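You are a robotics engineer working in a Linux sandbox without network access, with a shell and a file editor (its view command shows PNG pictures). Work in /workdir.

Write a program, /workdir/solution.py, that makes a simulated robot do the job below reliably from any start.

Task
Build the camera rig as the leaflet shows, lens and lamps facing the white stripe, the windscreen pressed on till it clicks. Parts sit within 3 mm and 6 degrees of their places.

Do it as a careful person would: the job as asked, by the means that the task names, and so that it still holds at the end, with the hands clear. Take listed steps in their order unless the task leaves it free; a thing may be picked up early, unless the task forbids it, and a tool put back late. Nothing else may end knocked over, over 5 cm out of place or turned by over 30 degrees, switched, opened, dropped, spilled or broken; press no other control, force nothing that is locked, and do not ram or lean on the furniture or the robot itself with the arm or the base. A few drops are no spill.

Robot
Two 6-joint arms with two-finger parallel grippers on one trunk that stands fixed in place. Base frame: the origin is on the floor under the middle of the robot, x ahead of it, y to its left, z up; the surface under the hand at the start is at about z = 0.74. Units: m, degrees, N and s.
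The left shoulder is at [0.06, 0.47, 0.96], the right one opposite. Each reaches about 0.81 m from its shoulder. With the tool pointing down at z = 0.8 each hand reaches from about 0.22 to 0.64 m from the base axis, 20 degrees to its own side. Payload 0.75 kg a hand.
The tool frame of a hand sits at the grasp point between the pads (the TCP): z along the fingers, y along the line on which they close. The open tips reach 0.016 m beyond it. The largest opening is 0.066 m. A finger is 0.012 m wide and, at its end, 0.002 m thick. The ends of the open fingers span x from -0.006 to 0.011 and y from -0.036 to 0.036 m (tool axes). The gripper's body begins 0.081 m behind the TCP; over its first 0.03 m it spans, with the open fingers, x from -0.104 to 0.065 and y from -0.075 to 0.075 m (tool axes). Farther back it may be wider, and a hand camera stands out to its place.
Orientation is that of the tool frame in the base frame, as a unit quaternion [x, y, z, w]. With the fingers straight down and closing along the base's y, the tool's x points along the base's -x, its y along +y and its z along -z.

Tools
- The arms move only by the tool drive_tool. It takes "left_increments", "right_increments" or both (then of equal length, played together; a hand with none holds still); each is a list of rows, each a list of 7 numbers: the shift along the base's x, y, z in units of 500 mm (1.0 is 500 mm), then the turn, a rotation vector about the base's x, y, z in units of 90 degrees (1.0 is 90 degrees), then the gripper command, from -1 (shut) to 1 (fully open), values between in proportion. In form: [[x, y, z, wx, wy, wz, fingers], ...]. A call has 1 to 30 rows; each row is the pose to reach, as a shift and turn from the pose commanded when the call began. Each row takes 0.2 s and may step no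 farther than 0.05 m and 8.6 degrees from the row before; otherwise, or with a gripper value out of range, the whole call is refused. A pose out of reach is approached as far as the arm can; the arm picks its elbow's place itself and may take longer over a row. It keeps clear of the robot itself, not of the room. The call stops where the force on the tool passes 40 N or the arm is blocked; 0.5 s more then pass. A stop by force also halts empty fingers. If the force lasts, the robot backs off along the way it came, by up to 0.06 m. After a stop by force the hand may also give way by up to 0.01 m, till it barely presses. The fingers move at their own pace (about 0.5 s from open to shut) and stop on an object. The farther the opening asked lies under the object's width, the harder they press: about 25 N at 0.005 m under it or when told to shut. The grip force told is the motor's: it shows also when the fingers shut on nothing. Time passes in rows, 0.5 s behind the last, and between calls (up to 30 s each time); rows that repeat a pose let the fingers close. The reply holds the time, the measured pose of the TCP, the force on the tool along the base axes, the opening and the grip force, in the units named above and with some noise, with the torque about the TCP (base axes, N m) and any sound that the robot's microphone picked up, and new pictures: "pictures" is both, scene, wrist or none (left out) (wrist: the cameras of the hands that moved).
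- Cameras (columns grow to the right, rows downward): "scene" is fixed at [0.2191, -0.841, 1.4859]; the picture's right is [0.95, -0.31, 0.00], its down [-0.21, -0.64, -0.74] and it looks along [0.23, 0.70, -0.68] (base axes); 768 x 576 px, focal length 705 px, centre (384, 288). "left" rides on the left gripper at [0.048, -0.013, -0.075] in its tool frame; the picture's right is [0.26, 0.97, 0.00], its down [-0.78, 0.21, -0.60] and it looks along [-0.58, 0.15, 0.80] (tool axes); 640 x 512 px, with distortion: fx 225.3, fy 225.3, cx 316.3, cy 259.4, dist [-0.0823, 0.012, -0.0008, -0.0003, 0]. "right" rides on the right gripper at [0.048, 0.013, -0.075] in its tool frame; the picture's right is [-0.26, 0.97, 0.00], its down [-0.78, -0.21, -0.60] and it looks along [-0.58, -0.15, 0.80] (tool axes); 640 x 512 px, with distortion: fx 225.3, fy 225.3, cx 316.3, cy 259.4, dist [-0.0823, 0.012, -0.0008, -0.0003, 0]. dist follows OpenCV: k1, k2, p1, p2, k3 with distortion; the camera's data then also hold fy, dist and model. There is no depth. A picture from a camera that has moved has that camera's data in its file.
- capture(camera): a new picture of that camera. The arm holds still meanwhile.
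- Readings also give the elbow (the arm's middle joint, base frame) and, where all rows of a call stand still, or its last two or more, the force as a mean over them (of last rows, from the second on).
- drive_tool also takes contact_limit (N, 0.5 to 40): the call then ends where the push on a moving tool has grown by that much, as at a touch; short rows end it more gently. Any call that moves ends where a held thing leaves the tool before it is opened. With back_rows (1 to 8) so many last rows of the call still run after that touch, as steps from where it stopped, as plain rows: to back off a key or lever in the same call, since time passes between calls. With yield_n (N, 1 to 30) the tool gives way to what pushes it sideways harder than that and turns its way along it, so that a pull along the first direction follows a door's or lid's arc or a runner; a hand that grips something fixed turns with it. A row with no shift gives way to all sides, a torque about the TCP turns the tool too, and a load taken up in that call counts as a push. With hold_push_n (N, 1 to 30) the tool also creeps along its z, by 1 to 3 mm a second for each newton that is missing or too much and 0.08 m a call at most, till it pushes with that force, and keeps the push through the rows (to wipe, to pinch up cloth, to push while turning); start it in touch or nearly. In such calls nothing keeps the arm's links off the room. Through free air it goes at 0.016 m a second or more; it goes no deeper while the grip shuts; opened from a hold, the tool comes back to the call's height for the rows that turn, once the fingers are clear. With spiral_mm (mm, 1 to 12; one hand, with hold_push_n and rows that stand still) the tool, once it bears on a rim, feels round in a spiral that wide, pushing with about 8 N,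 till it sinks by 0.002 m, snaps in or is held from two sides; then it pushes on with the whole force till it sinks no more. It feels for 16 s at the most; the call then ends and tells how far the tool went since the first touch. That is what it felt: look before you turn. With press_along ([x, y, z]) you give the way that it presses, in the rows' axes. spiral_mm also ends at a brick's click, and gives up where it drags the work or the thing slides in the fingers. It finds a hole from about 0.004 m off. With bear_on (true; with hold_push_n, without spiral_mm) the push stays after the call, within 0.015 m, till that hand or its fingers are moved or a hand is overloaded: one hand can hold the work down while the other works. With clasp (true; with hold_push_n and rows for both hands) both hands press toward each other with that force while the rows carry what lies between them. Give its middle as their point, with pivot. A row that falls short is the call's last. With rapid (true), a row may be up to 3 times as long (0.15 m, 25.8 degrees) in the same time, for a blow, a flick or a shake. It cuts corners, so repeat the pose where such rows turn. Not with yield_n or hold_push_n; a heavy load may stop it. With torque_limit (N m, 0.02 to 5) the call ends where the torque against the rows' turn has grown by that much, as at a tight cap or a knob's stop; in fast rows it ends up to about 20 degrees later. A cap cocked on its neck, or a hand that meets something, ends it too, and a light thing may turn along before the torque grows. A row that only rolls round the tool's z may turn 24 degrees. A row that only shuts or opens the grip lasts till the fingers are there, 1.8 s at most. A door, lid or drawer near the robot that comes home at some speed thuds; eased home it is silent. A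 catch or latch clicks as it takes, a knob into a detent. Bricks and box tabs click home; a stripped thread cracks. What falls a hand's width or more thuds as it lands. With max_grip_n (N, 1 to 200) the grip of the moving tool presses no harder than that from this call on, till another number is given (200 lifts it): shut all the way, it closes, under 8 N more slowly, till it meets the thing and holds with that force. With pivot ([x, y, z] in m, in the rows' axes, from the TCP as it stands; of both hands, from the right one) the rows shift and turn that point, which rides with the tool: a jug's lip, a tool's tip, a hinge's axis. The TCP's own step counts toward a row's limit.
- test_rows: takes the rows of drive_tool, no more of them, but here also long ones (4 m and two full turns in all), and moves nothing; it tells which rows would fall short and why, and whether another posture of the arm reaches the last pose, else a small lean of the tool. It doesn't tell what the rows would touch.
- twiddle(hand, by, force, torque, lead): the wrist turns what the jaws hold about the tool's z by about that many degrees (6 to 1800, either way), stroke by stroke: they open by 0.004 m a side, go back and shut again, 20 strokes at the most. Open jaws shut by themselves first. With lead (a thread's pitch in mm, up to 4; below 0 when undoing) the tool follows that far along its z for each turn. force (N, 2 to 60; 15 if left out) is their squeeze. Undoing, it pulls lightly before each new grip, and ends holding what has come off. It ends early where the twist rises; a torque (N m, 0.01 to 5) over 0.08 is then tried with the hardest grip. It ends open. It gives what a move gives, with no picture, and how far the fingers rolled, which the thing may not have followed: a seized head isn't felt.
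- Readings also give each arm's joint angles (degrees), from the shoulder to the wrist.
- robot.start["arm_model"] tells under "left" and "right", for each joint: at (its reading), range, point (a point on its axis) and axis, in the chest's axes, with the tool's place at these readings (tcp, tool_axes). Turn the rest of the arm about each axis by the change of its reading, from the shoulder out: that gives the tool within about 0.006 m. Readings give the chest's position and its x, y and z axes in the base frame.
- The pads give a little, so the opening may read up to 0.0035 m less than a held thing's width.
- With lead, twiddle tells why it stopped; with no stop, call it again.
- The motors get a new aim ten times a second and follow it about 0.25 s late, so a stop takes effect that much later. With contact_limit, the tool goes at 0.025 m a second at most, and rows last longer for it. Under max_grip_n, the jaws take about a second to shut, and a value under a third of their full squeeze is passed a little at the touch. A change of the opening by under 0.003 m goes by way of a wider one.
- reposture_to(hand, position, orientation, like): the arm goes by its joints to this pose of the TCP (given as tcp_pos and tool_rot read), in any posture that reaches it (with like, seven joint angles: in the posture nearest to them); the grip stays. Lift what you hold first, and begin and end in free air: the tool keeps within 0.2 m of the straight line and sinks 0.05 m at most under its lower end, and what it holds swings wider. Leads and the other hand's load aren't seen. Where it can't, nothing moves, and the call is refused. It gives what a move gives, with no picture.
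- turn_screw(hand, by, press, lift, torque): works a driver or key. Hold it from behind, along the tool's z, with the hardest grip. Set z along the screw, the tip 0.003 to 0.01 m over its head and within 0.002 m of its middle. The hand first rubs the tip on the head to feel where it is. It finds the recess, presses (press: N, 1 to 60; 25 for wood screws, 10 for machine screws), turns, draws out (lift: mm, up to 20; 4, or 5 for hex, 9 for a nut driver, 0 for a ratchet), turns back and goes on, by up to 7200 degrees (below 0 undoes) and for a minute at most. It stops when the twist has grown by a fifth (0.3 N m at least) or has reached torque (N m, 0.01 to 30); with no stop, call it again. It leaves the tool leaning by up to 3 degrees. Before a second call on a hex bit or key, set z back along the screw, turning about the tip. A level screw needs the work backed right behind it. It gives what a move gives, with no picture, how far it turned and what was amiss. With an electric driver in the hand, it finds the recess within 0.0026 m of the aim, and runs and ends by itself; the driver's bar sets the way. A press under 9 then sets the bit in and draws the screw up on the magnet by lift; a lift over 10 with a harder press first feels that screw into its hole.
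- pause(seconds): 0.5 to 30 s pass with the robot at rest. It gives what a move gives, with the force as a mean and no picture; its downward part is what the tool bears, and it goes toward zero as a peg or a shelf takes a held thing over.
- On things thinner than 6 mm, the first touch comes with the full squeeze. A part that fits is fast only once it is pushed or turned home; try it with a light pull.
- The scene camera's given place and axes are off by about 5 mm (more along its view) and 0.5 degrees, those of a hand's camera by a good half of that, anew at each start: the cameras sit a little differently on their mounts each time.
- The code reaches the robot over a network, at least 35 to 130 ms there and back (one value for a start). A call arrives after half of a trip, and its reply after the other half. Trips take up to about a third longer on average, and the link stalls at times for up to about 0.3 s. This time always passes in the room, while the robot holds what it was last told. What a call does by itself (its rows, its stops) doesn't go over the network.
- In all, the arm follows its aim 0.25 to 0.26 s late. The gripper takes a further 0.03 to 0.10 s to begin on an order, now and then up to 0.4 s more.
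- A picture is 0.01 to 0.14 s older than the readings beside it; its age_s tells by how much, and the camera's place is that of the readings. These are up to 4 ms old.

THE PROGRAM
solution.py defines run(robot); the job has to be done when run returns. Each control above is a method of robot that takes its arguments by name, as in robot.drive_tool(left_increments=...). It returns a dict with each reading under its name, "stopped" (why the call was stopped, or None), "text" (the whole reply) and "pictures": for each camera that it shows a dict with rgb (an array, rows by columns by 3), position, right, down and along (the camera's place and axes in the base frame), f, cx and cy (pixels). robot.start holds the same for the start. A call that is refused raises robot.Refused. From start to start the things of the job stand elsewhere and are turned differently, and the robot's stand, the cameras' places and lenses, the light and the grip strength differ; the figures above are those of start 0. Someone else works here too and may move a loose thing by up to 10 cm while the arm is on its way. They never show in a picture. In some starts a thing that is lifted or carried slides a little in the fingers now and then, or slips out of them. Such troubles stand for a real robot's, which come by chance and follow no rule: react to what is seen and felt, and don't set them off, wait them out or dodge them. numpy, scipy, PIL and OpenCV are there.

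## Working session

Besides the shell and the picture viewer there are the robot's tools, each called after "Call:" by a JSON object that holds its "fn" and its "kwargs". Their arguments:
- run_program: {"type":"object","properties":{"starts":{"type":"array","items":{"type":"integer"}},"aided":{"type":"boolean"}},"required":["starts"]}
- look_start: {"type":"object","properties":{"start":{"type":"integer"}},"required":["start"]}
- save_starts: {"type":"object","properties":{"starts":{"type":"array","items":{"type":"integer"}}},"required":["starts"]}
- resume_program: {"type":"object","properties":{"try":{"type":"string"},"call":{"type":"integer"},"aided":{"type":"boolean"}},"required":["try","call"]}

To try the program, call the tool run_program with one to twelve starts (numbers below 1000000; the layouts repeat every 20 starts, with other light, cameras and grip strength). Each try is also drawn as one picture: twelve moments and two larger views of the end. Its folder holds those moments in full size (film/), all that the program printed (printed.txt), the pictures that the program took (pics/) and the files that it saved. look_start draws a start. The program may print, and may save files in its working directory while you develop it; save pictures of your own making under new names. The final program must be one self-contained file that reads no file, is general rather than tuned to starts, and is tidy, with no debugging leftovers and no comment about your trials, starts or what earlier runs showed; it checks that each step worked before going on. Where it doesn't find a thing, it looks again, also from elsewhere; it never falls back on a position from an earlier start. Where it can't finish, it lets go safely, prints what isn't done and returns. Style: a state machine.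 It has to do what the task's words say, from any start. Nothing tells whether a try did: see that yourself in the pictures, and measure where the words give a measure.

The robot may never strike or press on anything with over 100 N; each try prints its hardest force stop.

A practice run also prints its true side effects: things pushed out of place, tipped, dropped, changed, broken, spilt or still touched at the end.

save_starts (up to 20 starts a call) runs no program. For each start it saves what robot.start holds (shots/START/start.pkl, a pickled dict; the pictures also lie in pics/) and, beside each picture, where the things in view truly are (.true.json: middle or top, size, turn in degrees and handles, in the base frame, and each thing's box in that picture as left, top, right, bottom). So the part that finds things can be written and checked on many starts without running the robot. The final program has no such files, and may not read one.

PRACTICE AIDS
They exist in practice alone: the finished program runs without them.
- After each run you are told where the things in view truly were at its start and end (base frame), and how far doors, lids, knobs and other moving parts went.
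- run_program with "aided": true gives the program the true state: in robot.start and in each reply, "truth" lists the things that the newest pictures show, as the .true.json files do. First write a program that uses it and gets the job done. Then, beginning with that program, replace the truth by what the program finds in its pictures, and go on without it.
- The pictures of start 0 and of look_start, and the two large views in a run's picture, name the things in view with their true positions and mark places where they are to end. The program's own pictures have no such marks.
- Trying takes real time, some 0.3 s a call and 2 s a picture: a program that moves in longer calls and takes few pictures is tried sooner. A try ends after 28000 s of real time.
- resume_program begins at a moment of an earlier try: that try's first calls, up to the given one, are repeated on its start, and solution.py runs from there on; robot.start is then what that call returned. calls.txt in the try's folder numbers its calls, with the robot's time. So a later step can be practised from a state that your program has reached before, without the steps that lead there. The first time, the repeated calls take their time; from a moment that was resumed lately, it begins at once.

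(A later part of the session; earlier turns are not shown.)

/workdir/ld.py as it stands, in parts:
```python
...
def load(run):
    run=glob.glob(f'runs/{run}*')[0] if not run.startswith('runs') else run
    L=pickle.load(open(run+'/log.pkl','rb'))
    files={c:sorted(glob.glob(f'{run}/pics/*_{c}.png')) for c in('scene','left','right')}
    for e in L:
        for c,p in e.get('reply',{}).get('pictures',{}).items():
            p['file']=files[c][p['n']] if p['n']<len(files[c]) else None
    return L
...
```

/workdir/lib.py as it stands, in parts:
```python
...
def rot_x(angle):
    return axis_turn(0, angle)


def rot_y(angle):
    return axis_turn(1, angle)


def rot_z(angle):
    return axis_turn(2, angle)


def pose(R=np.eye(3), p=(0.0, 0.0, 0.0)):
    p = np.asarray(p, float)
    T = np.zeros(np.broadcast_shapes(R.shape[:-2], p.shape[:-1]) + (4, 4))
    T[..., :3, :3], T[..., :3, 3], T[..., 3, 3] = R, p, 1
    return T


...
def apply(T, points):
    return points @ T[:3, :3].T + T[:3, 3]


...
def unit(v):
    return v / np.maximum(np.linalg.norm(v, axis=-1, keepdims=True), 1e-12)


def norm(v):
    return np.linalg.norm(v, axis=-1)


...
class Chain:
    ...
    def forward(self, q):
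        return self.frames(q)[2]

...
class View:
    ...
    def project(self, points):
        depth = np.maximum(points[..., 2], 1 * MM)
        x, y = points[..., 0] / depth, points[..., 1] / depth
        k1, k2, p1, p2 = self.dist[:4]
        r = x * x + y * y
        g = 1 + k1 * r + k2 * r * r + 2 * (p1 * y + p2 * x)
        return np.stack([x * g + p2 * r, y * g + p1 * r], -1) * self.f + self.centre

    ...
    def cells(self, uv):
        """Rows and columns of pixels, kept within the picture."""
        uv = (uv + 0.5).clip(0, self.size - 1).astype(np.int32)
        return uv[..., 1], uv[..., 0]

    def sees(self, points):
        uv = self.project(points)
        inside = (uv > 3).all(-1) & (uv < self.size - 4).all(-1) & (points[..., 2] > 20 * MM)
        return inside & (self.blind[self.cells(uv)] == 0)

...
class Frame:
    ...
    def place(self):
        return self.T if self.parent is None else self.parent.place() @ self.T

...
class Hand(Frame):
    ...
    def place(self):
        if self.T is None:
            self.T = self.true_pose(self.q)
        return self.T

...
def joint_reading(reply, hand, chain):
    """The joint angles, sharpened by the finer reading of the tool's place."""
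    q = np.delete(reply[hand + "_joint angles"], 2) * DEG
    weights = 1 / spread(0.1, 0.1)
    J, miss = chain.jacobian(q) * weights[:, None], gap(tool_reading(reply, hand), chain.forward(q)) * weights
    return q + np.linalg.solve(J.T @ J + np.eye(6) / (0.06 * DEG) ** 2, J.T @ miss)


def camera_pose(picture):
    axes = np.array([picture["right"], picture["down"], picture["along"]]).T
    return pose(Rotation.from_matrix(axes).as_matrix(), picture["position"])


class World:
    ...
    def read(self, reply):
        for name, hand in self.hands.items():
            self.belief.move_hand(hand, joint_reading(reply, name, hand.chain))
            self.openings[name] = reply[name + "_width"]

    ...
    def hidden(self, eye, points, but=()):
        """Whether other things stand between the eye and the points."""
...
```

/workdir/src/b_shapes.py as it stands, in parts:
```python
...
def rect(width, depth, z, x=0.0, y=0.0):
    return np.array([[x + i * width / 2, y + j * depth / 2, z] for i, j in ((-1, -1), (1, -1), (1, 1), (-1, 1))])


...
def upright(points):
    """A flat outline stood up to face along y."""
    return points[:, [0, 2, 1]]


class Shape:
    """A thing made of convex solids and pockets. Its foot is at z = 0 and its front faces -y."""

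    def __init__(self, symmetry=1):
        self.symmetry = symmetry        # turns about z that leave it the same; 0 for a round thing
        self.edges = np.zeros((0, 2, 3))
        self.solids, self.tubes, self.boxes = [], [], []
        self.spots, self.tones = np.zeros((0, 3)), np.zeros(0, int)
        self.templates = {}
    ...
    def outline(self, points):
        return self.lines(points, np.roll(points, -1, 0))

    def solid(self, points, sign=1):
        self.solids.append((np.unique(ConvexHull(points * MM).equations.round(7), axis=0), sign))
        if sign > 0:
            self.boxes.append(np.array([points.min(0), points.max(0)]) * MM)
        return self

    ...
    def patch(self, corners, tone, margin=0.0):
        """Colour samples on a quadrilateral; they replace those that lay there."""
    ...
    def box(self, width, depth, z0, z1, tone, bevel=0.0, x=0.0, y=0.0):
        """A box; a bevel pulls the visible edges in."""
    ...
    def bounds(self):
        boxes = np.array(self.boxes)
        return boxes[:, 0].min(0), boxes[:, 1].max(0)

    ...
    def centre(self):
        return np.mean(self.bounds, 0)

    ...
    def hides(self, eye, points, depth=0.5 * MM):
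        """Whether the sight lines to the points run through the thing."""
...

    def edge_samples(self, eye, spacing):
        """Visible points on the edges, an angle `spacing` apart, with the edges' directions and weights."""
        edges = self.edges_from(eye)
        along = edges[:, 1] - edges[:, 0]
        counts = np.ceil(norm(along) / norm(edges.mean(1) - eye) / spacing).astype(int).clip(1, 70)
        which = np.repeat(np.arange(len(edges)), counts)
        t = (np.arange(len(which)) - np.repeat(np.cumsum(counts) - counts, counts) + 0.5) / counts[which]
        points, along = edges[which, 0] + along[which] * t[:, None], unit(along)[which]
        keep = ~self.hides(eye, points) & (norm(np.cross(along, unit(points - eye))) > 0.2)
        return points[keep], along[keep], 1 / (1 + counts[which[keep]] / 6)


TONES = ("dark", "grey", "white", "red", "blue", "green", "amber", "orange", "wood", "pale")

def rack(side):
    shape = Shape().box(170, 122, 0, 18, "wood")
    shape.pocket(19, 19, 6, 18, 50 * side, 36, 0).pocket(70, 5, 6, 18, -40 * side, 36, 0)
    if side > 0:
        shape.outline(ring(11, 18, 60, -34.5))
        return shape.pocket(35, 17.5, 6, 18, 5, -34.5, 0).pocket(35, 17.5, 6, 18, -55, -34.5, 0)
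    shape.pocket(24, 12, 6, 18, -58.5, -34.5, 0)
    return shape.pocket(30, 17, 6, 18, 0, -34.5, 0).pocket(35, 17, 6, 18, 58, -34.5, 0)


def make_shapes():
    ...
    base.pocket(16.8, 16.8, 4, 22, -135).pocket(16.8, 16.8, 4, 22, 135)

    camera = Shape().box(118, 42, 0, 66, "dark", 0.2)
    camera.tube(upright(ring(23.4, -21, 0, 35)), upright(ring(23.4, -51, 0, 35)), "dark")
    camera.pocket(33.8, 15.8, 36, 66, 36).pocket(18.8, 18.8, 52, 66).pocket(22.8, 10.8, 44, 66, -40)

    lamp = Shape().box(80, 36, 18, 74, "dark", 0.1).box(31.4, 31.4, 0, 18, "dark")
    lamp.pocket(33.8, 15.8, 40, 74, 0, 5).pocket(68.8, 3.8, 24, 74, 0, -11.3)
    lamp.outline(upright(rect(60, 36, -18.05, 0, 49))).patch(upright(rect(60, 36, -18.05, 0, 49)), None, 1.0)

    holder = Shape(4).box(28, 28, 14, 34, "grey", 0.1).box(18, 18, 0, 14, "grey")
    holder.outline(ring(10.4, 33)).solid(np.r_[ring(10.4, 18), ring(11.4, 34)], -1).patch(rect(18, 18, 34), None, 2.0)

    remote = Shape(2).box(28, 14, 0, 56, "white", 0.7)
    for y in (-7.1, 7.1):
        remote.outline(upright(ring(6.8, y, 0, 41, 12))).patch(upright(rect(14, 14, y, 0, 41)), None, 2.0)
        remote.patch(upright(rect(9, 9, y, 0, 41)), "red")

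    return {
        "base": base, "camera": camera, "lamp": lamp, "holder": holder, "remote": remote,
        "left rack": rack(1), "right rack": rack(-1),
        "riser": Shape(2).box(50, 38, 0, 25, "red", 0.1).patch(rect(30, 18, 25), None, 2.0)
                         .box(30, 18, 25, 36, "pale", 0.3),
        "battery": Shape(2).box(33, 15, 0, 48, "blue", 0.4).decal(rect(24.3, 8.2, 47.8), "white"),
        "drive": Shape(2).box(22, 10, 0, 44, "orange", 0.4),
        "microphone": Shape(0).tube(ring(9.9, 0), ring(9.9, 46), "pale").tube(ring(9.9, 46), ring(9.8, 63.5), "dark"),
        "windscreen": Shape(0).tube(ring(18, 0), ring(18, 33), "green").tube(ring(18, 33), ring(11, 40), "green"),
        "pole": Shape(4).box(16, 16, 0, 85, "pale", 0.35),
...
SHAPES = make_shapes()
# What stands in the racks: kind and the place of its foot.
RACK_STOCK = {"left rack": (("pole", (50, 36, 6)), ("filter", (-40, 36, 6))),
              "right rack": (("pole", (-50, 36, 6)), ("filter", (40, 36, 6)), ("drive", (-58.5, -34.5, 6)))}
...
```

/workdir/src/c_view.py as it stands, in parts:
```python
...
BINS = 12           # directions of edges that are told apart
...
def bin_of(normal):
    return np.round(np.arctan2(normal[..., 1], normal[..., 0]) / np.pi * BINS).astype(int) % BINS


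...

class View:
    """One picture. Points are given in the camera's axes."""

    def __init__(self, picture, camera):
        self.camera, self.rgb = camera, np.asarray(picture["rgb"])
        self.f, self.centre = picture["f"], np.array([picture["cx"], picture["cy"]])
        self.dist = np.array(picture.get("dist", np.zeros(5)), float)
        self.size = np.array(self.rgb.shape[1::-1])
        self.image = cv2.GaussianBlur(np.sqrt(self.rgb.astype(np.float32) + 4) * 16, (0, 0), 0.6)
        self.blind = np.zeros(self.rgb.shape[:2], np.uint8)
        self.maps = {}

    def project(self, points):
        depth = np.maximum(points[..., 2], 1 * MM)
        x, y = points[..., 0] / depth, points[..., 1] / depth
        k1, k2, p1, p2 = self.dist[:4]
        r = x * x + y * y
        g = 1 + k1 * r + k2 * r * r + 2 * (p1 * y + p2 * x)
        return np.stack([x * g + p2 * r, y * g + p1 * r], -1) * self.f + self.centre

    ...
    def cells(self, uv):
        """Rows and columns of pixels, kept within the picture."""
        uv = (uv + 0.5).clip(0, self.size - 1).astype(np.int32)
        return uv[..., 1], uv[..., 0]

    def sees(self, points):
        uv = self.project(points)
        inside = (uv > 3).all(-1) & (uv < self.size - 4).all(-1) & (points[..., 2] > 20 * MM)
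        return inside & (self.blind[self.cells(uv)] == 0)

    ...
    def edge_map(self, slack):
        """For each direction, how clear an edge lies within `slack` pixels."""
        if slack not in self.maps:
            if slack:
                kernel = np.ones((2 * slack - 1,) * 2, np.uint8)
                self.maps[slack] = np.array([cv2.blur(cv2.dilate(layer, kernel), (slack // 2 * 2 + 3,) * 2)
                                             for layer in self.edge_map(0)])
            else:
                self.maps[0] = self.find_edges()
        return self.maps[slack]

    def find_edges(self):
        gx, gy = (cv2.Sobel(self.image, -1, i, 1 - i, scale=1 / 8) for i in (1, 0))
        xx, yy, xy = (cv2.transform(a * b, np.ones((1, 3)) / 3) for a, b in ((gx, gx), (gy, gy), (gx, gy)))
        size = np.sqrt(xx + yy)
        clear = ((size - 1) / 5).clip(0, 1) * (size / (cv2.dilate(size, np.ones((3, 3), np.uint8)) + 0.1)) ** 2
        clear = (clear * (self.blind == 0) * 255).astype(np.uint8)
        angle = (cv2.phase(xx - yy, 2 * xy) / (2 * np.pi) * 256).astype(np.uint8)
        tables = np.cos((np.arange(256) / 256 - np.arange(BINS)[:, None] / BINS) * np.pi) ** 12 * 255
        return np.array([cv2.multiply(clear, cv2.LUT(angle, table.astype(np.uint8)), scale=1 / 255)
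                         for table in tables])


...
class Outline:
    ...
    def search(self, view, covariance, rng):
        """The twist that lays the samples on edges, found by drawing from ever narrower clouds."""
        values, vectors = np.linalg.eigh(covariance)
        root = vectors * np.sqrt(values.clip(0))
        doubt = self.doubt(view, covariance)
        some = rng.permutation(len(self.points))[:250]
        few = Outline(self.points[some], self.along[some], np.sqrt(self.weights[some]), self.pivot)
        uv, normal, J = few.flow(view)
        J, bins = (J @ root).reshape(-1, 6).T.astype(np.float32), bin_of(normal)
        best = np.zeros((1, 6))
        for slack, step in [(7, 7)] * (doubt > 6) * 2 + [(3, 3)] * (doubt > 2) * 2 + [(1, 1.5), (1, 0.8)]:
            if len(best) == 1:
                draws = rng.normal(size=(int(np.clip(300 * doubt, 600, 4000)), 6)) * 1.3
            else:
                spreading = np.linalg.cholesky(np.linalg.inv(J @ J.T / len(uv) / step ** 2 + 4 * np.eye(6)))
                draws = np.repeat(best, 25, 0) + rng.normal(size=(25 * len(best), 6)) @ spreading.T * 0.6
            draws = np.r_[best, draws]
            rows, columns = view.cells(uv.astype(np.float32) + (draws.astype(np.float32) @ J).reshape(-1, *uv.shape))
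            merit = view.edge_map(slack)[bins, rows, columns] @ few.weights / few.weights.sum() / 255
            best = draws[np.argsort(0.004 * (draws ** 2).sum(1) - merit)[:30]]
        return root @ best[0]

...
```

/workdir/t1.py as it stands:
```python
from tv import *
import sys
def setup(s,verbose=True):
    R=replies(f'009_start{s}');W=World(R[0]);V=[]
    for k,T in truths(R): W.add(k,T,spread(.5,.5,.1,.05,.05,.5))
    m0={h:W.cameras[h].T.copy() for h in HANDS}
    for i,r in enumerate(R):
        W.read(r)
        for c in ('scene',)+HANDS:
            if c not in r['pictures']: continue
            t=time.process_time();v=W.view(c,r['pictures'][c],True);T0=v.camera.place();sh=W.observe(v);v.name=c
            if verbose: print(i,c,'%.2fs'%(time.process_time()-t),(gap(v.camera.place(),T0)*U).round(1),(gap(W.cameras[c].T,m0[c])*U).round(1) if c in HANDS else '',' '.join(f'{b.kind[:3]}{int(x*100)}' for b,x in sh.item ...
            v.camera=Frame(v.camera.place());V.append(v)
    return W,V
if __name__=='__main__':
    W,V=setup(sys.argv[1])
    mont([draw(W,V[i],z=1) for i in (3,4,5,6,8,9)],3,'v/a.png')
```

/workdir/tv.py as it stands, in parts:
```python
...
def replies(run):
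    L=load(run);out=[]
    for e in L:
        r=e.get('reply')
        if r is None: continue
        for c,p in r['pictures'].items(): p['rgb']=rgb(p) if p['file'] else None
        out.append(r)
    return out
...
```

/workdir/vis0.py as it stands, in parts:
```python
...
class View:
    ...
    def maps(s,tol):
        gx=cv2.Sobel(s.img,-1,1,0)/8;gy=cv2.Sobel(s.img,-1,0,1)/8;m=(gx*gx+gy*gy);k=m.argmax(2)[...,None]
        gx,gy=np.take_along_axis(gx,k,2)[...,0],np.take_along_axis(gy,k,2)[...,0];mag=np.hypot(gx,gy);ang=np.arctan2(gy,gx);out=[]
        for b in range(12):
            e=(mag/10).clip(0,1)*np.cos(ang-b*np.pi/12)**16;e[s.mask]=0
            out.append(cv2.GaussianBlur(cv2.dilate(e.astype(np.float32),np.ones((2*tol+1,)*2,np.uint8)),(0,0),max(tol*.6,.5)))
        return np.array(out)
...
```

```bash
cd /workdir && sed -i 's/for slack, step in \[(7, 7)\] \* (doubt > 6) \* 2 + \[(3, 3)\] \* (doubt > 2) \* 2 + \[(1, 1.5), (1, 0.8)\]:/for slack, step in ((7, 7), (7, 7), (3, 3), (3, 3), (1, 1.5), (1, 0.8))[0 if doubt > 6 else 2 if doubt > 2 else 4:]:/' src/c_view.py && python t1.py 23
```

```text
0 scene 0.65s [ 2.4 -1.2  2.  -0.2  0.3 -0.3]  lam69 lef74 rig55 bas63 mic60 win68 bat80 fil58 bat72 fil55 pol55 dri59 pol62 cam74 bat82
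0 left 0.94s [ 3.6  6.4  0.4  0.4  0.9 -3.1] [ 1.6  2.9 -1.8 -0.1  0.1 -0. ] bas59 lam68 lef70 cam50 ris53 fil44 mic53 bat77 bat70 hol74 pol67 rig77
0 right 0.88s [-2.6  3.2 -2.   0.3 -2.3  2.1] [-0.5  4.1  0.4 -0.1 -0.1 -0.1] bas76 cam49 lam66 rig70 lef83 ris81 fil53 hol79 pol52 bat79 bat83 dri81 pol76 rem58 bat85 fil75
1 scene 0.32s [-0.3 -0.2  0.1  0.  -0.   0. ]  bas67 cam57 rig62 lam64 lef71 win76 mic64 ris66 bat80 bat74 hol72 fil52 pol57 rem58 fil54 bat78 pol59 dri62
1 left 0.58s [ 1.5 -1.3  1.3 -0.3 -0.1 -0.1] [ 1.8  3.1 -2.  -0.1  0.  -0.1] lam65 lef74 bas52 fil47 bat71 pol63
1 right 0.69s [-3.2 -1.3 -0.3 -0.5  0.1  0. ] [-0.5  4.3  0.3 -0.1 -0.  -0.1] bas73 rig74 fil63 win75 bat76 hol84 cam78 rem50 pol48 dri73
2 left 0.74s [ 0.9 -1.7  0.2  0.2  0.1  0. ] [ 1.8  3.  -2.  -0.1  0.1 -0.1] lam58 bas59 lef67 fil69 pol67 bat87 bat82
2 right 0.82s [-1.3 -0.1 -2.4 -0.1  0.3  0.2] [-0.5  4.3  0.4 -0.1 -0.1 -0.1] bas69 lam60 rig64 win83 fil58 cam65 hol74 pol68 bat85 dri71 rem61
3 left 0.62s [-1.   0.2  0.2 -0.  -0.2 -0. ] [ 1.9  2.8 -1.9 -0.1  0.  -0.1] lef66 lam62 bas53 fil55 ris64 mic55 cam58 pol48 bat90
3 right 0.87s [-0.   0.8  0.2  0.1  0.1 -0.2] [-0.5  4.3  0.4 -0.1 -0.1 -0.1] cam52 bas67 rig60 ris59 pol59 rem47 hol76 fil80 bat67 dri75 win74
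4 left 0.75s [-0.3  0.2 -0.  -0.2 -0.  -0.2] [ 1.8  2.9 -1.9 -0.1  0.  -0.2] bas49 bat64 bat64 mic54 lef82 pol41
4 right 0.63s [ 0.1  0.4  0.1 -0.  -0.1  0. ] [-0.5  4.4  0.4 -0.1 -0.1 -0.1] bas69 lam63 rem42 win80 hol65
5 left 0.42s [ 0.2 -1.4  0.9 -0.2 -0.3  0.2] [ 1.8  2.9 -1.9 -0.1  0.1 -0.2] mic86 bat68
5 right 0.44s [ 0.2 -0.7 -0.  -0.1 -0.1  0. ] [-0.5  4.4  0.4 -0.1 -0.2 -0.1] lam65
```

View /workdir/v/a.png

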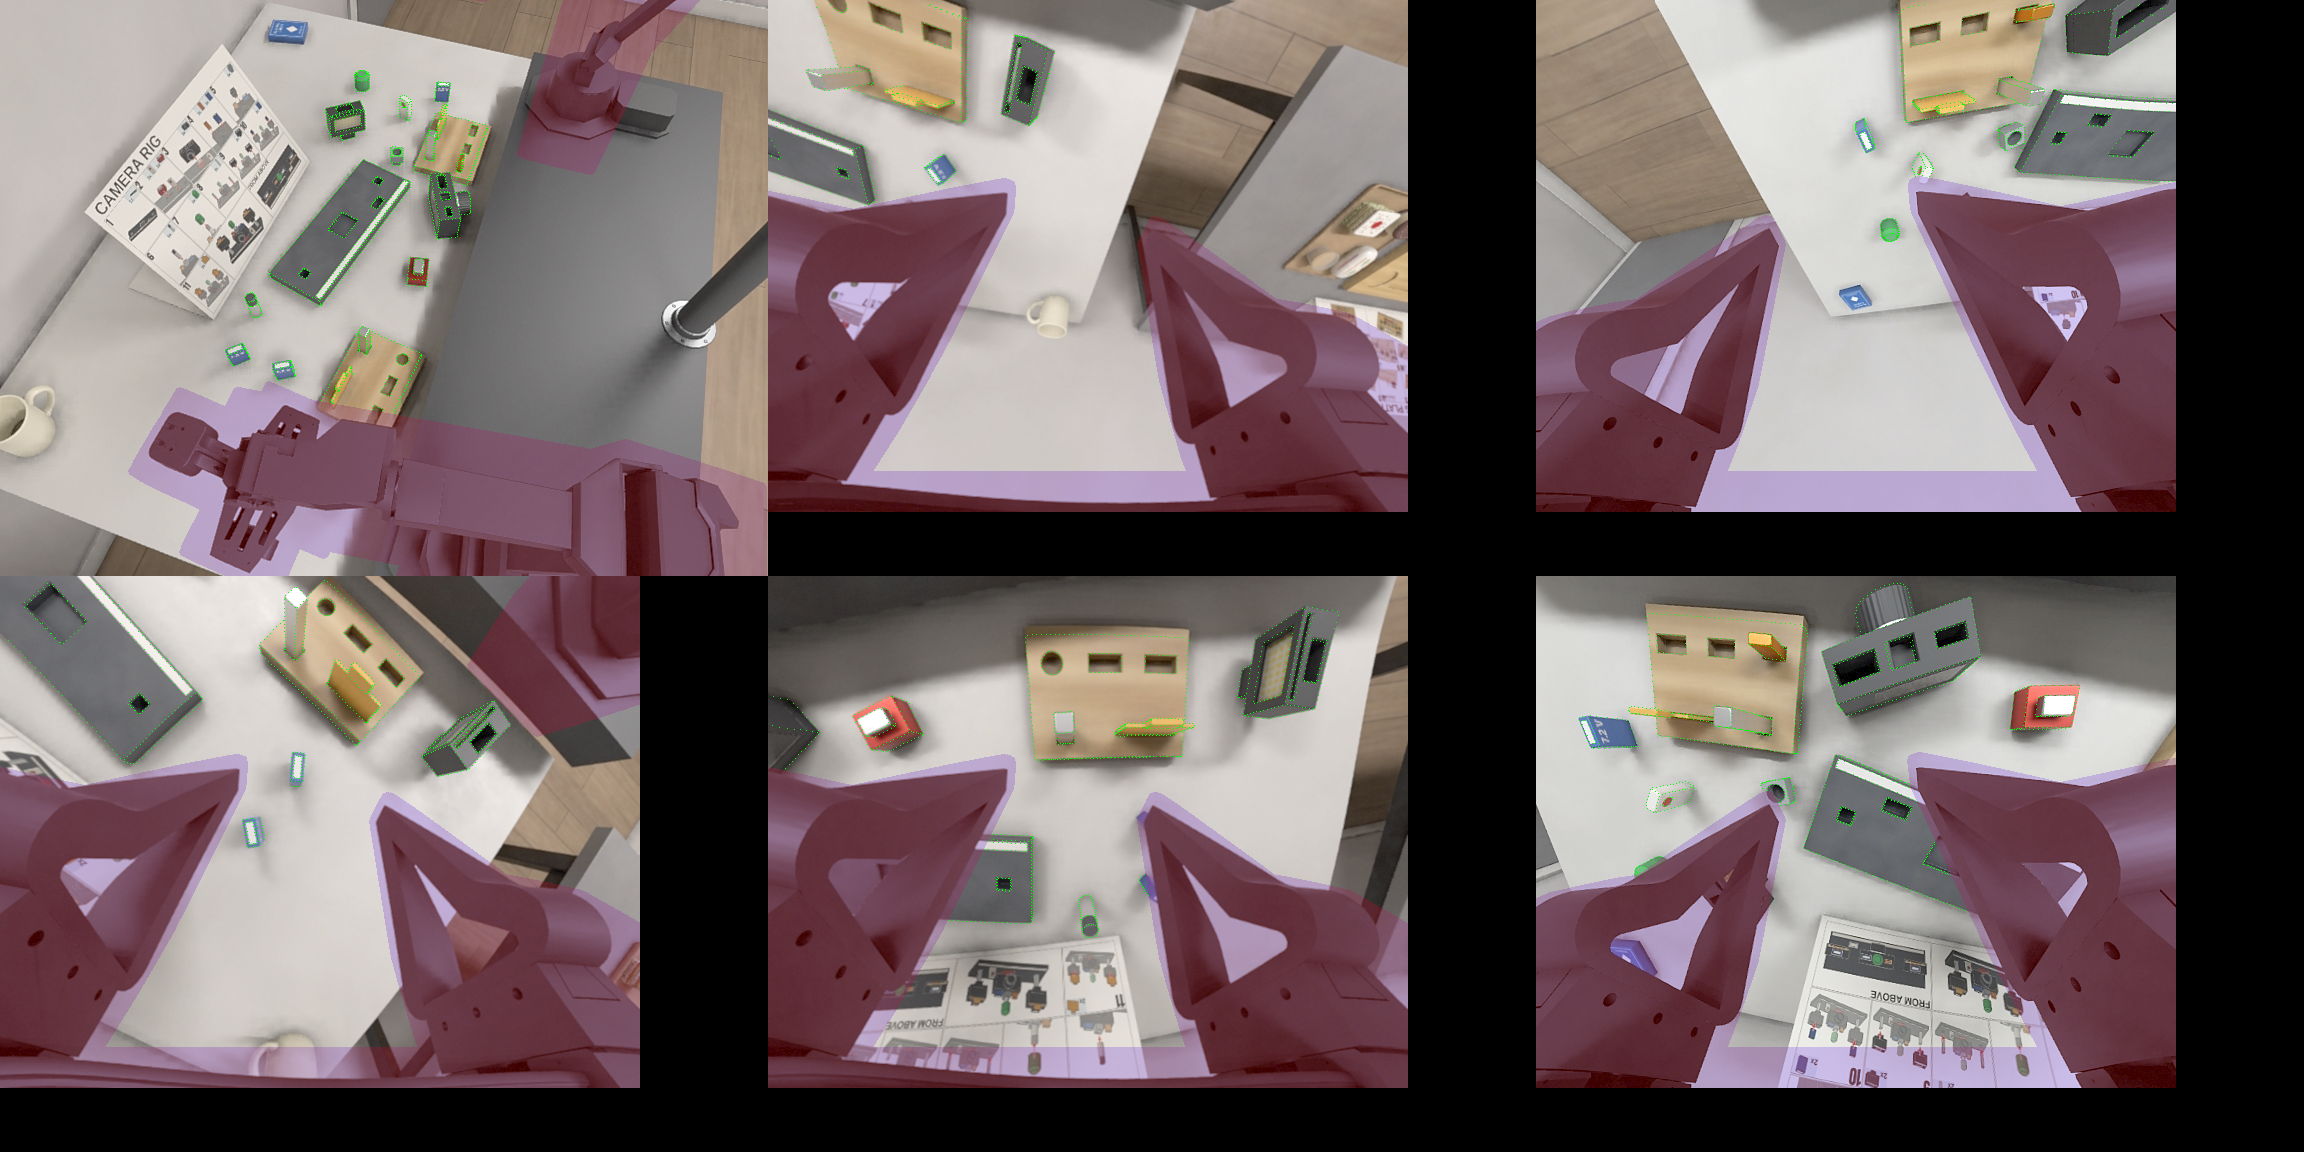

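```bash
cd /workdir && python - <<'EOF'
s=open('src/b_shapes.py').read()
s=s.replace('box(170, 122, 0, 18, "wood")','box(170, 130, 0, 18, "wood")').replace('50 * side, 36, 0)','50 * side, 40, 0)').replace('-40 * side, 36, 0)','-40 * side, 40, 0)').replace('-34.5','-30.5').replace(', 36, 6)',', 40, 6)')
s=s.replace('''.patch(upright(rect(60, 36, -18.05, 0, 49)), None, 1.0)''','''.patch(upright(rect(60, 36, -18.05, 0, 49)), "glass", 1.0)''').replace('"wood", "pale")','"wood", "pale", "glass")')
open('src/b_shapes.py','w').write(s)
EOF
cat > t2.py <<'EOF'
from t1 import *
D=[]
for s in (20,21,23,25,27,29,31,33,36,38):
    W,V=setup(s,False)
    print(s,[(gap(W.cameras[h].T,inv(W.hands[h].chain.forward(joint_reading(r,h,W.hands[h].chain)))@camera_pose(r['pictures'][h]))*U).round(1) for r in replies(f'009_start{s}')[:1] for h in HANDS])
    for v in V:
        C=v.camera.place();G=np.array([[x,y,.74] for x in np.arange(.3,.66,.01) for y in np.arange(-.46,.46,.01)]);Gc=apply(inv(C),G);ok=v.sees(Gc)
        if ok.sum()<100: continue
        px=v.rgb[v.cells(v.project(Gc[ok]))].astype(float);L=px.mean(1);lo,hi=np.percentile(L,[60,90]);tab=np.median(px[(L>=lo)&(L<=hi)],0)
        free=~W.hidden(C[:3,3],G[ok]+[0,0,.001]) if 0 else np.ones(ok.sum(),bool)
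        for b in W.bodies: free&=~b.shape.hides(apply(inv(b.place()),C[:3,3]),apply(inv(b.place()),G[ok]))
        D+=[('table','table',s,v.name,*c,*tab) for c in px[free][::30]]
        for b in W.bodies:
            T=inv(C)@b.place();P=b.shape.spots;ok=v.sees(apply(T,P))&~b.shape.hides(inv(T)[:3,3],P,1.2*MM)
            if ok.any(): ok[ok]=~W.hidden(C[:3,3],apply(b.place(),P[ok]),[b])
            D+=[(b.kind,TONES[t],s,v.name,*c,*tab) for t,c in zip(b.shape.tones[ok],v.rgb[v.cells(v.project(apply(T,P[ok])))])]
pickle.dump(D,open('tones.pkl','wb'))
EOF
python t2.py; python - <<'EOF'
import pickle,numpy as np
np.set_printoptions(precision=2,suppress=True,linewidth=170)
D=pickle.load(open('/workdir/tones.pkl','rb'));K=np.array([d[0]+':'+d[1] for d in D]);X=np.array([d[4:] for d in D],float)
print('table colours',np.percentile(X[:,3:],[0,5,50,95,100],axis=0).T)
c=(X[:,:3]+6)/(X[:,3:]+6);l=np.log(c);F=np.c_[l.mean(1),l[:,0]-l[:,2],l[:,1]-(l[:,0]+l[:,2])/2]
for k in np.unique(K):
    f=F[K==k];print(k.ljust(18),len(f),*[np.percentile(f[:,i],[5,25,50,75,95]) for i in range(3)])
EOF
```

```text
20 [array([ 4. , -1.9, -2. , -0.3, -0.1, -0.1]), array([-0. ,  1.7,  0.9,  0. , -0.2,  0.1])]
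21 [array([ 1.3,  1.8,  1.9, -0.2,  0. , -0.1]), array([ 1.3,  2.7, -3.1,  0.2, -0.1,  0.1])]
23 [array([ 1.8,  2.9, -1.9, -0.1,  0. , -0.2]), array([-0.5,  4.4,  0.4, -0.1, -0.2, -0.1])]
25 [array([ 1. ,  1. ,  0.4, -0.2,  0.2, -0.1]), array([ 2.1, -0.4, -2.9,  0.1, -0.2,  0.1])]
27 [array([ 0.2,  1.8,  1.9, -0.1, -0.1, -0.3]), array([-1.3,  2.2,  3. , -0.1,  0. ,  0.1])]
29 [array([-0.3, -1.2, -2.2,  0.2,  0. , -0.2]), array([ 0.9, -0.2,  1. ,  0.1, -0. ,  0.1])]
31 [array([ 1.2,  1.7,  1.9,  0.2, -0. , -0.4]), array([-3.7, -0.6,  7.7, -0.2,  0.1, -0.1])]
33 [array([ 4.2, -1.3, -3.9,  0.2,  0.1, -0.4]), array([-1.2,  0.8,  3.6,  0. ,  0.1, -0. ])]
36 [array([ 0.1, -0.8,  1.3, -0.1,  0.1, -0.2]), array([ 2. ,  2.6, -3.7,  0. , -0.1,  0.2])]
38 [array([ 0.1, -0.9, -3. ,  0.1,  0.1, -0.2]), array([-0.2, -0.6,  0.2, -0. , -0.1,  0.3])]
table colours [[126. 133. 156. 181. 193.]
 [119. 129. 149. 171. 187.]
 [108. 117. 141. 164. 182.]]
base:dark          8067 [-1.39 -1.1  -1.01 -0.92 -0.56] [-0.15 -0.12 -0.1  -0.04  0.  ] [-0.03 -0.02 -0.01 -0.    0.01]
base:white         1579 [0.04 0.13 0.18 0.22 0.28] [-0.05 -0.03 -0.02 -0.01 -0.  ] [-0.01 -0.01 -0.    0.    0.01]
battery:blue       4613 [-1.27 -0.97 -0.77 -0.52 -0.26] [-0.97 -0.78 -0.55 -0.36 -0.18] [-0.13 -0.11 -0.1  -0.08 -0.04]
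battery:white      901 [0.1  0.19 0.24 0.29 0.36] [-0.15 -0.09 -0.06 -0.04 -0.02] [-0.03 -0.02 -0.01 -0.    0.  ]
camera:dark        4392 [-1.86 -1.54 -1.26 -1.01 -0.64] [-0.1  -0.07 -0.03  0.01  0.06] [-0.04 -0.02 -0.01  0.    0.02]
drive:orange       1536 [-1.67 -1.32 -1.09 -0.86 -0.36] [0.73 1.13 1.53 1.96 2.55] [0.02 0.07 0.15 0.3  0.48]
filter:amber       6174 [-1.03 -0.63 -0.44 -0.27 -0.08] [0.58 0.96 1.12 1.27 1.42] [0.06 0.16 0.22 0.27 0.33]
holder:grey        1336 [-1.21 -0.83 -0.63 -0.49 -0.23] [-0.1  -0.07 -0.05 -0.03  0.  ] [-0.02 -0.01 -0.    0.    0.01]
lamp:dark          5899 [-1.79 -1.52 -1.38 -1.18 -0.75] [-0.08 -0.04 -0.01  0.02  0.1 ] [-0.03 -0.02 -0.    0.01  0.04]
lamp:glass         1335 [-1.85 -1.06 -0.74 -0.48 -0.3 ] [-0.01  0.03  0.16  0.28  0.42] [-0.02  0.    0.05  0.09  0.14]
left rack:wood     4377 [-1.28 -0.71 -0.4  -0.29 -0.16] [0.24 0.42 0.5  0.58 0.68] [0.02 0.04 0.07 0.08 0.09]
microphone:dark    1192 [-1.38 -1.19 -1.07 -0.76 -0.31] [-0.14 -0.09 -0.04 -0.01  0.02] [-0.05 -0.03 -0.02 -0.    0.01]
microphone:pale    1012 [-0.5  -0.35 -0.27 -0.19 -0.1 ] [-0.02 -0.01  0.    0.01  0.03] [-0.01 -0.    0.    0.    0.01]
pole:pale          5284 [-0.91 -0.57 -0.43 -0.33 -0.1 ] [-0.04  0.08  0.32  0.44  0.54] [-0.01  0.    0.03  0.05  0.07]
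remote:red         221 [-1.21 -1.02 -0.87 -0.57 -0.26] [0.1  0.39 0.72 1.06 1.31] [-0.64 -0.48 -0.31 -0.16 -0.03]
remote:white       2255 [-0.53 -0.28 -0.11  0.06  0.22] [-0.02  0.    0.02  0.04  0.12] [-0.01  0.    0.01  0.01  0.02]
right rack:wood    4745 [-1.11 -0.68 -0.38 -0.26 -0.15] [0.23 0.41 0.51 0.56 0.65] [0.02 0.05 0.07 0.08 0.1 ]
riser:pale         1534 [-1.45 -0.98 -0.5  -0.22  0.44] [-0.09 -0.03  0.08  0.41  0.9 ] [-0.41 -0.2  -0.06 -0.01  0.  ]
riser:red          1928 [-1.82 -1.51 -1.18 -0.76 -0.36] [0.19 0.45 0.98 1.51 1.68] [-0.62 -0.56 -0.4  -0.19 -0.09]
table:table        4642 [-0.57 -0.16 -0.03  0.03  0.11] [-0.02 -0.01  0.    0.01  0.03] [-0.01 -0.    0.    0.01  0.01]
windscreen:green   2749 [-1.28 -0.99 -0.77 -0.61 -0.28] [-0.29 -0.25 -0.22 -0.11 -0.03] [0.16 0.47 0.66 0.7  0.73]
```

```bash
cd /workdir && python - <<'EOF'
s=open('src/b_shapes.py').read()
i=s.index('TONES = (');j=s.index('\n',i)
s=s[:i]+'''# Colours against the table's, as ranges of three logarithms: brightness, red over blue, green over both.
TONE_RANGES = {
    "dark": ((-9, -0.7), (-0.22, 0.15), (-0.08, 0.08)), "grey": ((-1.3, -0.2), (-0.2, -0.025), (-0.05, 0.05)),
    "white": ((-0.45, 9), (-0.2, 0.12), (-0.06, 0.06)), "pale": ((-0.8, 9), (-0.15, 0.55), (-0.06, 0.1)),
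    "red": ((-9, 0), (0.15, 9), (-9, -0.11)), "blue": ((-9, 0), (-9, -0.22), (-0.3, 0.02)),
    "green": ((-9, 0), (-0.6, 0.2), (0.18, 9)), "amber": ((-9, 0.3), (0.75, 9), (0.06, 9)),
    "orange": ((-9, 0), (0.75, 9), (-0.05, 9)), "wood": ((-1.3, 0.1), (0.25, 0.75), (0, 0.13)),
    "glass": ((-1.25, 0), (0.08, 0.55), (0, 0.2))}
TONES = tuple(TONE_RANGES)'''+s[j:]
s=s.replace('''    def edge_samples(self''','''    def rests(self):
        """The ways it can lie on a flat surface, with its middle over the origin; upright comes first."""
        sides = [rot_z(k * np.pi / 2) for k in range(4 // (self.symmetry or 4))]
        turns = [np.eye(3), *(rot_x(np.pi / 2) @ side for side in sides), rot_x(np.pi)]
        low, high = self.bounds
        return [pose(R, UP * np.abs(R[2]) @ (high - low) / 2 * UP - R @ self.centre) for R in turns]

    def template(self, heading, height):
        """A fixed number of edge samples and colour spots, as seen from a direction (in steps of 15 degrees)."""
        if (heading, height) not in self.templates:
            direction = rot_z(heading * 15 * DEG) @ rot_y(-height * 15 * DEG) @ [1, 0, 0]
            distance = 0.3 + 2 * self.radius
            eye = self.centre + distance * direction
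            points, along, weights = self.edge_samples(eye, self.radius / distance / 10)
            some = evenly(np.sqrt(weights), 60)
            shown = np.flatnonzero(~self.hides(eye, self.spots, 1.2 * MM))
            spots = shown[evenly(np.bincount(self.tones[shown])[self.tones[shown]] ** -0.5, 24)]
            self.templates[heading, height] = np.r_[points[some], self.spots[spots]], along[some], self.tones[spots]
        return self.templates[heading, height]

    def edge_samples(self''')
s=s.replace('''class Shape:''','''def evenly(weights, count):
    """So many indices, spread in proportion to the weights."""
    return np.searchsorted(np.cumsum(weights), (np.arange(count) + 0.5) / count * weights.sum())


class Shape:''')
s=s.replace('''    return {
        "base": base,''','''    leaflet = Shape()
    sheet = np.array([[-210, -96, 0], [210, -96, 0], [210, 55, 265], [-210, 55, 265]])
    leaflet.outline(sheet).patch(sheet, "pale").solid(np.r_[sheet, sheet + [0, 2, 0]])
    leaflet.boxes = [np.array([[-210, -96 + z * 151 / 265, z], [210, 96, z + 22]]) * MM for z in range(0, 265, 22)]

    return {
        "leaflet": leaflet, "base": base,''')
open('src/b_shapes.py','w').write(s)
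s=open('src/c_view.py').read()
s=s.replace('''    def find_edges(self):''','''    def tone_map(self):
        """For each tone, how well each pixel has it. The bright, plain part of the table is the yardstick."""
        if "tones" not in self.maps:
            rgb = cv2.GaussianBlur(self.rgb.astype(np.float32), (0, 0), 0.8) + 6
            table = apply(inv(self.camera.place()), table_grid(0.3, 0.7, -0.45, 0.45, 0.01).reshape(-1, 3))
            table = rgb[self.cells(self.project(table[self.sees(table)]))]
            table = table if len(table) > 100 else rgb[self.blind == 0][::50]
            table = table[table.std(1) < 0.12 * table.mean(1)]
            table = np.median(table[np.argsort(table.sum(1))[int(0.6 * len(table)):]], 0)
            mixing = np.array([[1 / 3, 1 / 3, 1 / 3], [1, 0, -1], [-0.5, 1, -0.5]])
            features = cv2.split(cv2.transform(np.log(rgb / table), mixing))
            self.maps["tones"] = np.array([
                255 * np.min([np.minimum(feature - low, high - feature) / soft + 0.5
                              for feature, (low, high), soft in zip(features, ranges, (0.3, 0.04, 0.04))], 0).clip(0, 1)
                for ranges in TONE_RANGES.values()], np.uint8)
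        return self.maps["tones"]

    def find_edges(self):''')
s=s.replace('''class View:''','''def table_grid(x0, x1, y0, y1, step):
    x, y = np.meshgrid(np.arange(x0, x1, step), np.arange(y0, y1, step), indexing="ij")
    return np.stack([x, y, np.full_like(x, TABLE_Z)], -1)


class View:''')
s=s.replace('''    def sees(self, points):
        uv = self.project(points)
''','''    def sees(self, points, uv=None):
        uv = self.project(points) if uv is None else uv
''')
s=s.replace('''        uv = (uv + 0.5).clip(0, self.size - 1).astype(np.int32)
        return uv[..., 1], uv[..., 0]''','''        return tuple((uv[..., i] + 0.5).clip(0, self.size[i] - 1).astype(np.int32) for i in (1, 0))''')
s=s.replace('''        inside = (uv > 3).all(-1) & (uv < self.size - 4).all(-1) & (points[..., 2] > 20 * MM)
        return inside & (self.blind[self.cells(uv)] == 0)''','''        return (self.blind[self.cells(uv)] == 0) & (points[..., 2] > 20 * MM)''')
s=s.replace('''        self.blind = np.zeros(self.rgb.shape[:2], np.uint8)
''','''        self.blind = np.pad(np.zeros(self.size[::-1] - 6, np.uint8), 3, constant_values=1)
''')
s=s.replace('''        self.f, self.centre = picture["f"], np.array([picture["cx"], picture["cy"]])
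        self.dist = np.array(picture.get("dist", np.zeros(5)), float)
        self.size = np.array(self.rgb.shape[1::-1])''','''        self.f, self.centre = float(picture["f"]), (float(picture["cx"]), float(picture["cy"]))
        self.dist = [float(k) for k in picture.get("dist", np.zeros(5))]
        self.size = self.rgb.shape[1::-1]''')
s=s.replace('np.zeros(self.size[::-1] - 6, np.uint8)','np.zeros(np.subtract(self.size[::-1], 6), np.uint8)')
s=s.replace('''        return np.stack([x * g + p2 * r, y * g + p1 * r], -1) * self.f + self.centre''','''        return np.stack([(x * g + p2 * r) * self.f + self.centre[0], (y * g + p1 * r) * self.f + self.centre[1]], -1)''')
open('src/c_view.py','w').write(s)
s=open('src/b_shapes.py').read()
s=s.replace("pose(R, UP * np.abs(R[2]) @ (high - low) / 2 * UP - R @ self.centre)","pose(R, UP * (np.abs(R[2]) @ (high - low)) / 2 - R @ self.centre)")
open('src/b_shapes.py','w').write(s)
EOF
cat > src/f_finder.py <<'EOF'


# ---------------------------------------------------------------- finding things

TABLE_AREA = (0.15, 0.85, -0.66, 0.66)
GRID_STEP = 5 * MM


def likeness(views, shape, places, slack):
    """How well the views show the shape at each of the places: edges times colours, from 0 to 1."""
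    edges, colours, edges_seen, colours_seen = np.zeros((4, len(places)))
    middles = places[:, :3, :3] @ shape.centre + places[:, :3, 3]
    for view in views:
        to_camera = inv(view.camera.place())
        middle = apply(to_camera, middles)
        which = np.flatnonzero(view.sees(middle) | (shape.radius > 0.2 * norm(middle)))
        if not len(which):
            continue
        T = (to_camera @ places[which]).astype(np.float32)
        eye = unit(-(middle[which, None] @ T[:, :3, :3])[:, 0])
        angles = np.c_[np.arctan2(eye[:, 1], eye[:, 0]), np.arcsin(eye[:, 2].clip(-1, 1))]
        keys, index = np.unique((angles / (15 * DEG)).round().astype(int) @ [100, 1], return_inverse=True)
        templates = [shape.template((key + 50) // 100, (key + 50) % 100 - 50) for key in keys]
        points, along, tones = (np.array(field)[index] for field in zip(*templates))
        R = np.swapaxes(T[:, :3, :3], 1, 2)
        points, along = points.astype(np.float32) @ R + T[:, None, :3, 3], along.astype(np.float32) @ R
        uv = view.project(points)
        rows, columns = view.cells(uv)
        seen = view.sees(points, uv) * np.minimum(view.f / norm(middle[which]) / 700, 1.5)[:, None]
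        n = along.shape[1]
        tangent = along[..., :2] * points[:, :n, 2:] - points[:, :n, :2] * along[..., 2:]
        bins = (bin_of(tangent) + BINS // 2) % BINS
        edges[which] += (view.edge_map(slack)[bins, rows[:, :n], columns[:, :n]] * seen[:, :n]).mean(1)
        colours[which] += (view.tone_map()[tones, rows[:, n:], columns[:, n:]] * seen[:, n:]).mean(1)
        edges_seen[which] += seen[:, :n].mean(1)
        colours_seen[which] += seen[:, n:].mean(1)
    return edges / (edges_seen + 0.15) / 255 * (colours / (colours_seen + 0.05) / 255)


def colour_hints(views, shape, rest, grid):
    """For each point of a level grid, how well the colours above it suit the shape."""
    hints = np.ones(grid.shape[:2])
    for tone in np.unique(shape.tones):
        spots = apply(rest, shape.spots[shape.tones == tone])
        if norm(spots.mean(0)[:2]) < 25 * MM:
            total, seen = np.zeros((2,) + hints.shape)
            for view in views:
                points = apply(inv(view.camera.place()), grid + UP * spots[:, 2].mean())
                uv = view.project(points)
                sees = view.sees(points, uv)
                total += view.tone_map()[tone][view.cells(uv)] * sees / 255
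                seen += sees
            size = 0.5 * spots[:, :2].std(0).mean() + norm(spots.mean(0)[:2]) / 2
            hints *= 0.02 + cv2.GaussianBlur(total / (seen + 0.3), (0, 0), size / GRID_STEP + 0.3)
    return hints


def strongest_apart(xy, merit, distance, count):
    """Indices of the best entries that lie a distance apart."""
    chosen, merit = [], merit.copy()
    while len(chosen) < count and merit.max() > 0:
        chosen.append(merit.argmax())
        merit[norm(xy - xy[chosen[-1]]) < distance] = 0
    return chosen


def overlaps(shape, place, bodies):
    """Whether the core of the shape would lie within one of the bodies, or the other way round."""
    def within(a, place_a, b, place_b):
        core = a.centre + np.r_[np.eye(3), -np.eye(3), np.zeros((1, 3))] * (a.bounds[1] - a.centre) * 0.6
        core = apply(inv(place_b) @ place_a, core)
        return any(((core > low) & (core < high)).all(1).any() for low, high in b.boxes)

    return any(within(shape, place, body.shape, body.place()) or within(body.shape, body.place(), shape, place)
               for body in bodies if norm(body.middle() - place[:3, 3]) < body.shape.radius + 2 * shape.radius)


def candidates(world, views, shape, rest, area, level=0.0):
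    """The likeliest places of a shape that rests in a given way on a level over the table, with their likeness."""
    rng, grid = world.rng, table_grid(*area, GRID_STEP) + UP * level
    hints = colour_hints(views, shape, rest, grid)
    for body in world.bodies:
        local = apply(inv(body.place()), grid + UP * 5 * MM)
        hints[((local > body.shape.bounds[0]) & (local < body.shape.bounds[1])).all(-1)] = 0
    grid, hints = grid.reshape(-1, 3), hints.ravel()
    reach = 0.35 * shape.radius + 3 * MM
    peaks = strongest_apart(grid, hints * (hints > 0.2 * hints.max()), 1.5 * reach, 14)
    if not peaks:
        return []

    def places(states):
        return pose(rot_z(states[:, 2]), np.c_[states[:, :2], np.full(len(states), TABLE_Z + level)]) @ rest

    def best_of(clouds, slack, keep):
        merit = likeness(views, shape, places(clouds.reshape(-1, 3)), slack).reshape(clouds.shape[:2])
        order = np.argsort(-merit, 1)[:, :keep]
        return np.take_along_axis(clouds, order[..., None], 1), merit.max(1)

    draws = int(np.clip(9000 * shape.radius, 250, 900))
    clouds = np.c_[grid[peaks, :2], np.zeros(len(peaks))][:, None] + rng.uniform(
        -1, 1, (len(peaks), draws, 3)) * [reach, reach, np.pi]
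    clouds, merit = best_of(clouds, 7 if shape.radius > 0.06 else 3, 8)
    for slack, step, count in ((3, 0.2 * reach, 10), (3, 2.5 * MM, 7), (1, 1.5 * MM, 6), (1, 0.7 * MM, 5)):
        clouds = clouds[strongest_apart(clouds[:, 0, :2], merit, 0.5 * reach, count)]
        if not len(clouds):
            return []
        turned = clouds[:, :2] + [0, 0, np.pi]
        scatter = rng.normal(size=(len(clouds), 100, 3)) * [step, step, 1.5 * step / shape.radius]
        seeds = np.concatenate([clouds, turned], 1)
        clouds, merit = best_of(np.concatenate([seeds, np.repeat(seeds, 10, 1) + scatter], 1), slack, 8)
    return list(zip(merit, places(clouds[:, 0])))
EOF
cat > t3.py <<'EOF'
from t1 import *
for s in sys.argv[1:]:
    W,V=setup(s,False);B=list(W.bodies);V=V[3:]
    W.bodies=[]
    print('start',s)
    for k in ['base','left rack','right rack','leaflet','camera','lamp','riser','windscreen','battery','holder','microphone','remote']:
        sh=SHAPES[k];t=time.process_time();out=[]
        big=k in('base','left rack','right rack')
        for m,T in sorted(candidates(W,V[:1] if big else V,sh,sh.rests()[0],TABLE_AREA),key=lambda c:-c[0]):
            mine=[gap(T,b.place())*U for b in B if b.kind==k and norm(T[:2,3]-b.place()[:2,3])<.012]
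            if mine:
                g=mine[0];p=360/(sh.symmetry or 360000);out.append('%d[%.0f,%.0f]'%(m*100,norm(g[:2]),(g[5]+p/2)%p-p/2))
            elif not overlaps(sh,T,W.bodies): out.append('%d'%(m*100)+(str(T[:2,3].round(2))+str(round(np.arctan2(T[1,0],T[0,0])/DEG)) if not out else ''))
        W.bodies+=[b for b in B if b.kind==k or (k=='right rack' and b.kind in('pole','filter','drive'))]
        print(' ',k.ljust(11),'%.1fs'%(time.process_time()-t),*out)
EOF
export OMP_NUM_THREADS=1 OPENBLAS_NUM_THREADS=1; python t3.py 23 21 25
```

```text
start 23
  base        0.9s 30[1,0] 8 7 6 6
  left rack   0.5s 22[2,-0] 17 11 7 3
  right rack  0.6s 19[4,-0]Traceback (most recent call last):
  File "/workdir/t3.py", line 9, in <module>
    for m,T in sorted(candidates(W,V[:1] if big else V,sh,sh.rests()[0],TABLE_AREA),key=lambda c:-c[0]):
                      ~~~~~~~~~~^^^^^^^^^^^^^^^^^^^^^^^^^^^^^^^^^^^^^^^^^^^^^^^^^^^
  File "/workdir/lib.py", line 1060, in candidates
    clouds, merit = best_of(clouds, 7 if shape.radius > 0.06 else 3, 8)
                    ~~~~~~~^^^^^^^^^^^^^^^^^^^^^^^^^^^^^^^^^^^^^^^^^^^^
  File "/workdir/lib.py", line 1053, in best_of
    merit = likeness(views, shape, places(clouds.reshape(-1, 3)), slack).reshape(clouds.shape[:2])
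            ~~~~~~~~^^^^^^^^^^^^^^^^^^^^^^^^^^^^^^^^^^^^^^^^^^^^^^^^^^^^
  File "/workdir/lib.py", line 981, in likeness
    templates = [shape.template((key + 50) // 100, (key + 50) % 100 - 50) for key in keys]
                 ~~~~~~~~~~~~~~^^^^^^^^^^^^^^^^^^^^^^^^^^^^^^^^^^^^^^^^^^
  File "/workdir/lib.py", line 323, in template
    spots = shown[evenly(np.bincount(self.tones[shown])[self.tones[shown]] ** -0.5, 24)]
            ~~~~~^^^^^^^^^^^^^^^^^^^^^^^^^^^^^^^^^^^^^^^^^^^^^^^^^^^^^^^^^^^^^^^^^^^^^^^
IndexError: index 0 is out of bounds for axis 0 with size 0
```

```bash
cd /workdir && python - <<'EOF'
s=open('src/b_shapes.py').read()
s=s.replace('''leaflet.outline(sheet).patch(sheet, "pale").solid''','''leaflet.outline(sheet).patch(sheet, "pale").patch(sheet + [0, 2, 0], "wood").solid''')
open('src/b_shapes.py','w').write(s)
s=open('src/c_view.py').read()
i=s.index('        if slack not in self.maps:');j=s.index('    def tone_map')
s=s[:i]+'''        if 0 not in self.maps:
            self.maps[0] = self.find_edges()
        if slack not in self.maps:
            kernel = np.ones((2 * slack - 1,) * 2, np.uint8)
            self.maps[slack] = np.array([cv2.blur(cv2.dilate(layer, kernel), (slack // 2 * 2 + 3,) * 2)
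                                         for layer in self.maps[0]])
            if slack == 1:
                self.maps[1] = np.minimum(self.maps[1], 127) * 2
        return self.maps[slack]

'''+s[j:]
open('src/c_view.py','w').write(s)
EOF
export OMP_NUM_THREADS=1 OPENBLAS_NUM_THREADS=1; python t3.py 23 21 25
```

```text
start 23
  base        0.7s 58[1,0] 13 12 12 12
  left rack   0.5s 42[1,-0] 30 23 15
  right rack  0.6s 43[1,-1] 19Traceback (most recent call last):
  File "/workdir/t3.py", line 9, in <module>
    for m,T in sorted(candidates(W,V[:1] if big else V,sh,sh.rests()[0],TABLE_AREA),key=lambda c:-c[0]):
                      ~~~~~~~~~~^^^^^^^^^^^^^^^^^^^^^^^^^^^^^^^^^^^^^^^^^^^^^^^^^^^
  File "/workdir/lib.py", line 1061, in candidates
    clouds, merit = best_of(clouds, 7 if shape.radius > 0.06 else 3, 8)
                    ~~~~~~~^^^^^^^^^^^^^^^^^^^^^^^^^^^^^^^^^^^^^^^^^^^^
  File "/workdir/lib.py", line 1054, in best_of
    merit = likeness(views, shape, places(clouds.reshape(-1, 3)), slack).reshape(clouds.shape[:2])
            ~~~~~~~~^^^^^^^^^^^^^^^^^^^^^^^^^^^^^^^^^^^^^^^^^^^^^^^^^^^^
  File "/workdir/lib.py", line 982, in likeness
    templates = [shape.template((key + 50) // 100, (key + 50) % 100 - 50) for key in keys]
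                 ~~~~~~~~~~~~~~^^^^^^^^^^^^^^^^^^^^^^^^^^^^^^^^^^^^^^^^^^
  File "/workdir/lib.py", line 324, in template
    self.templates[heading, height] = np.r_[points[some], self.spots[spots]], along[some], self.tones[spots]
                                            ~~~~~~^^^^^^
IndexError: index 0 is out of bounds for axis 0 with size 0
```

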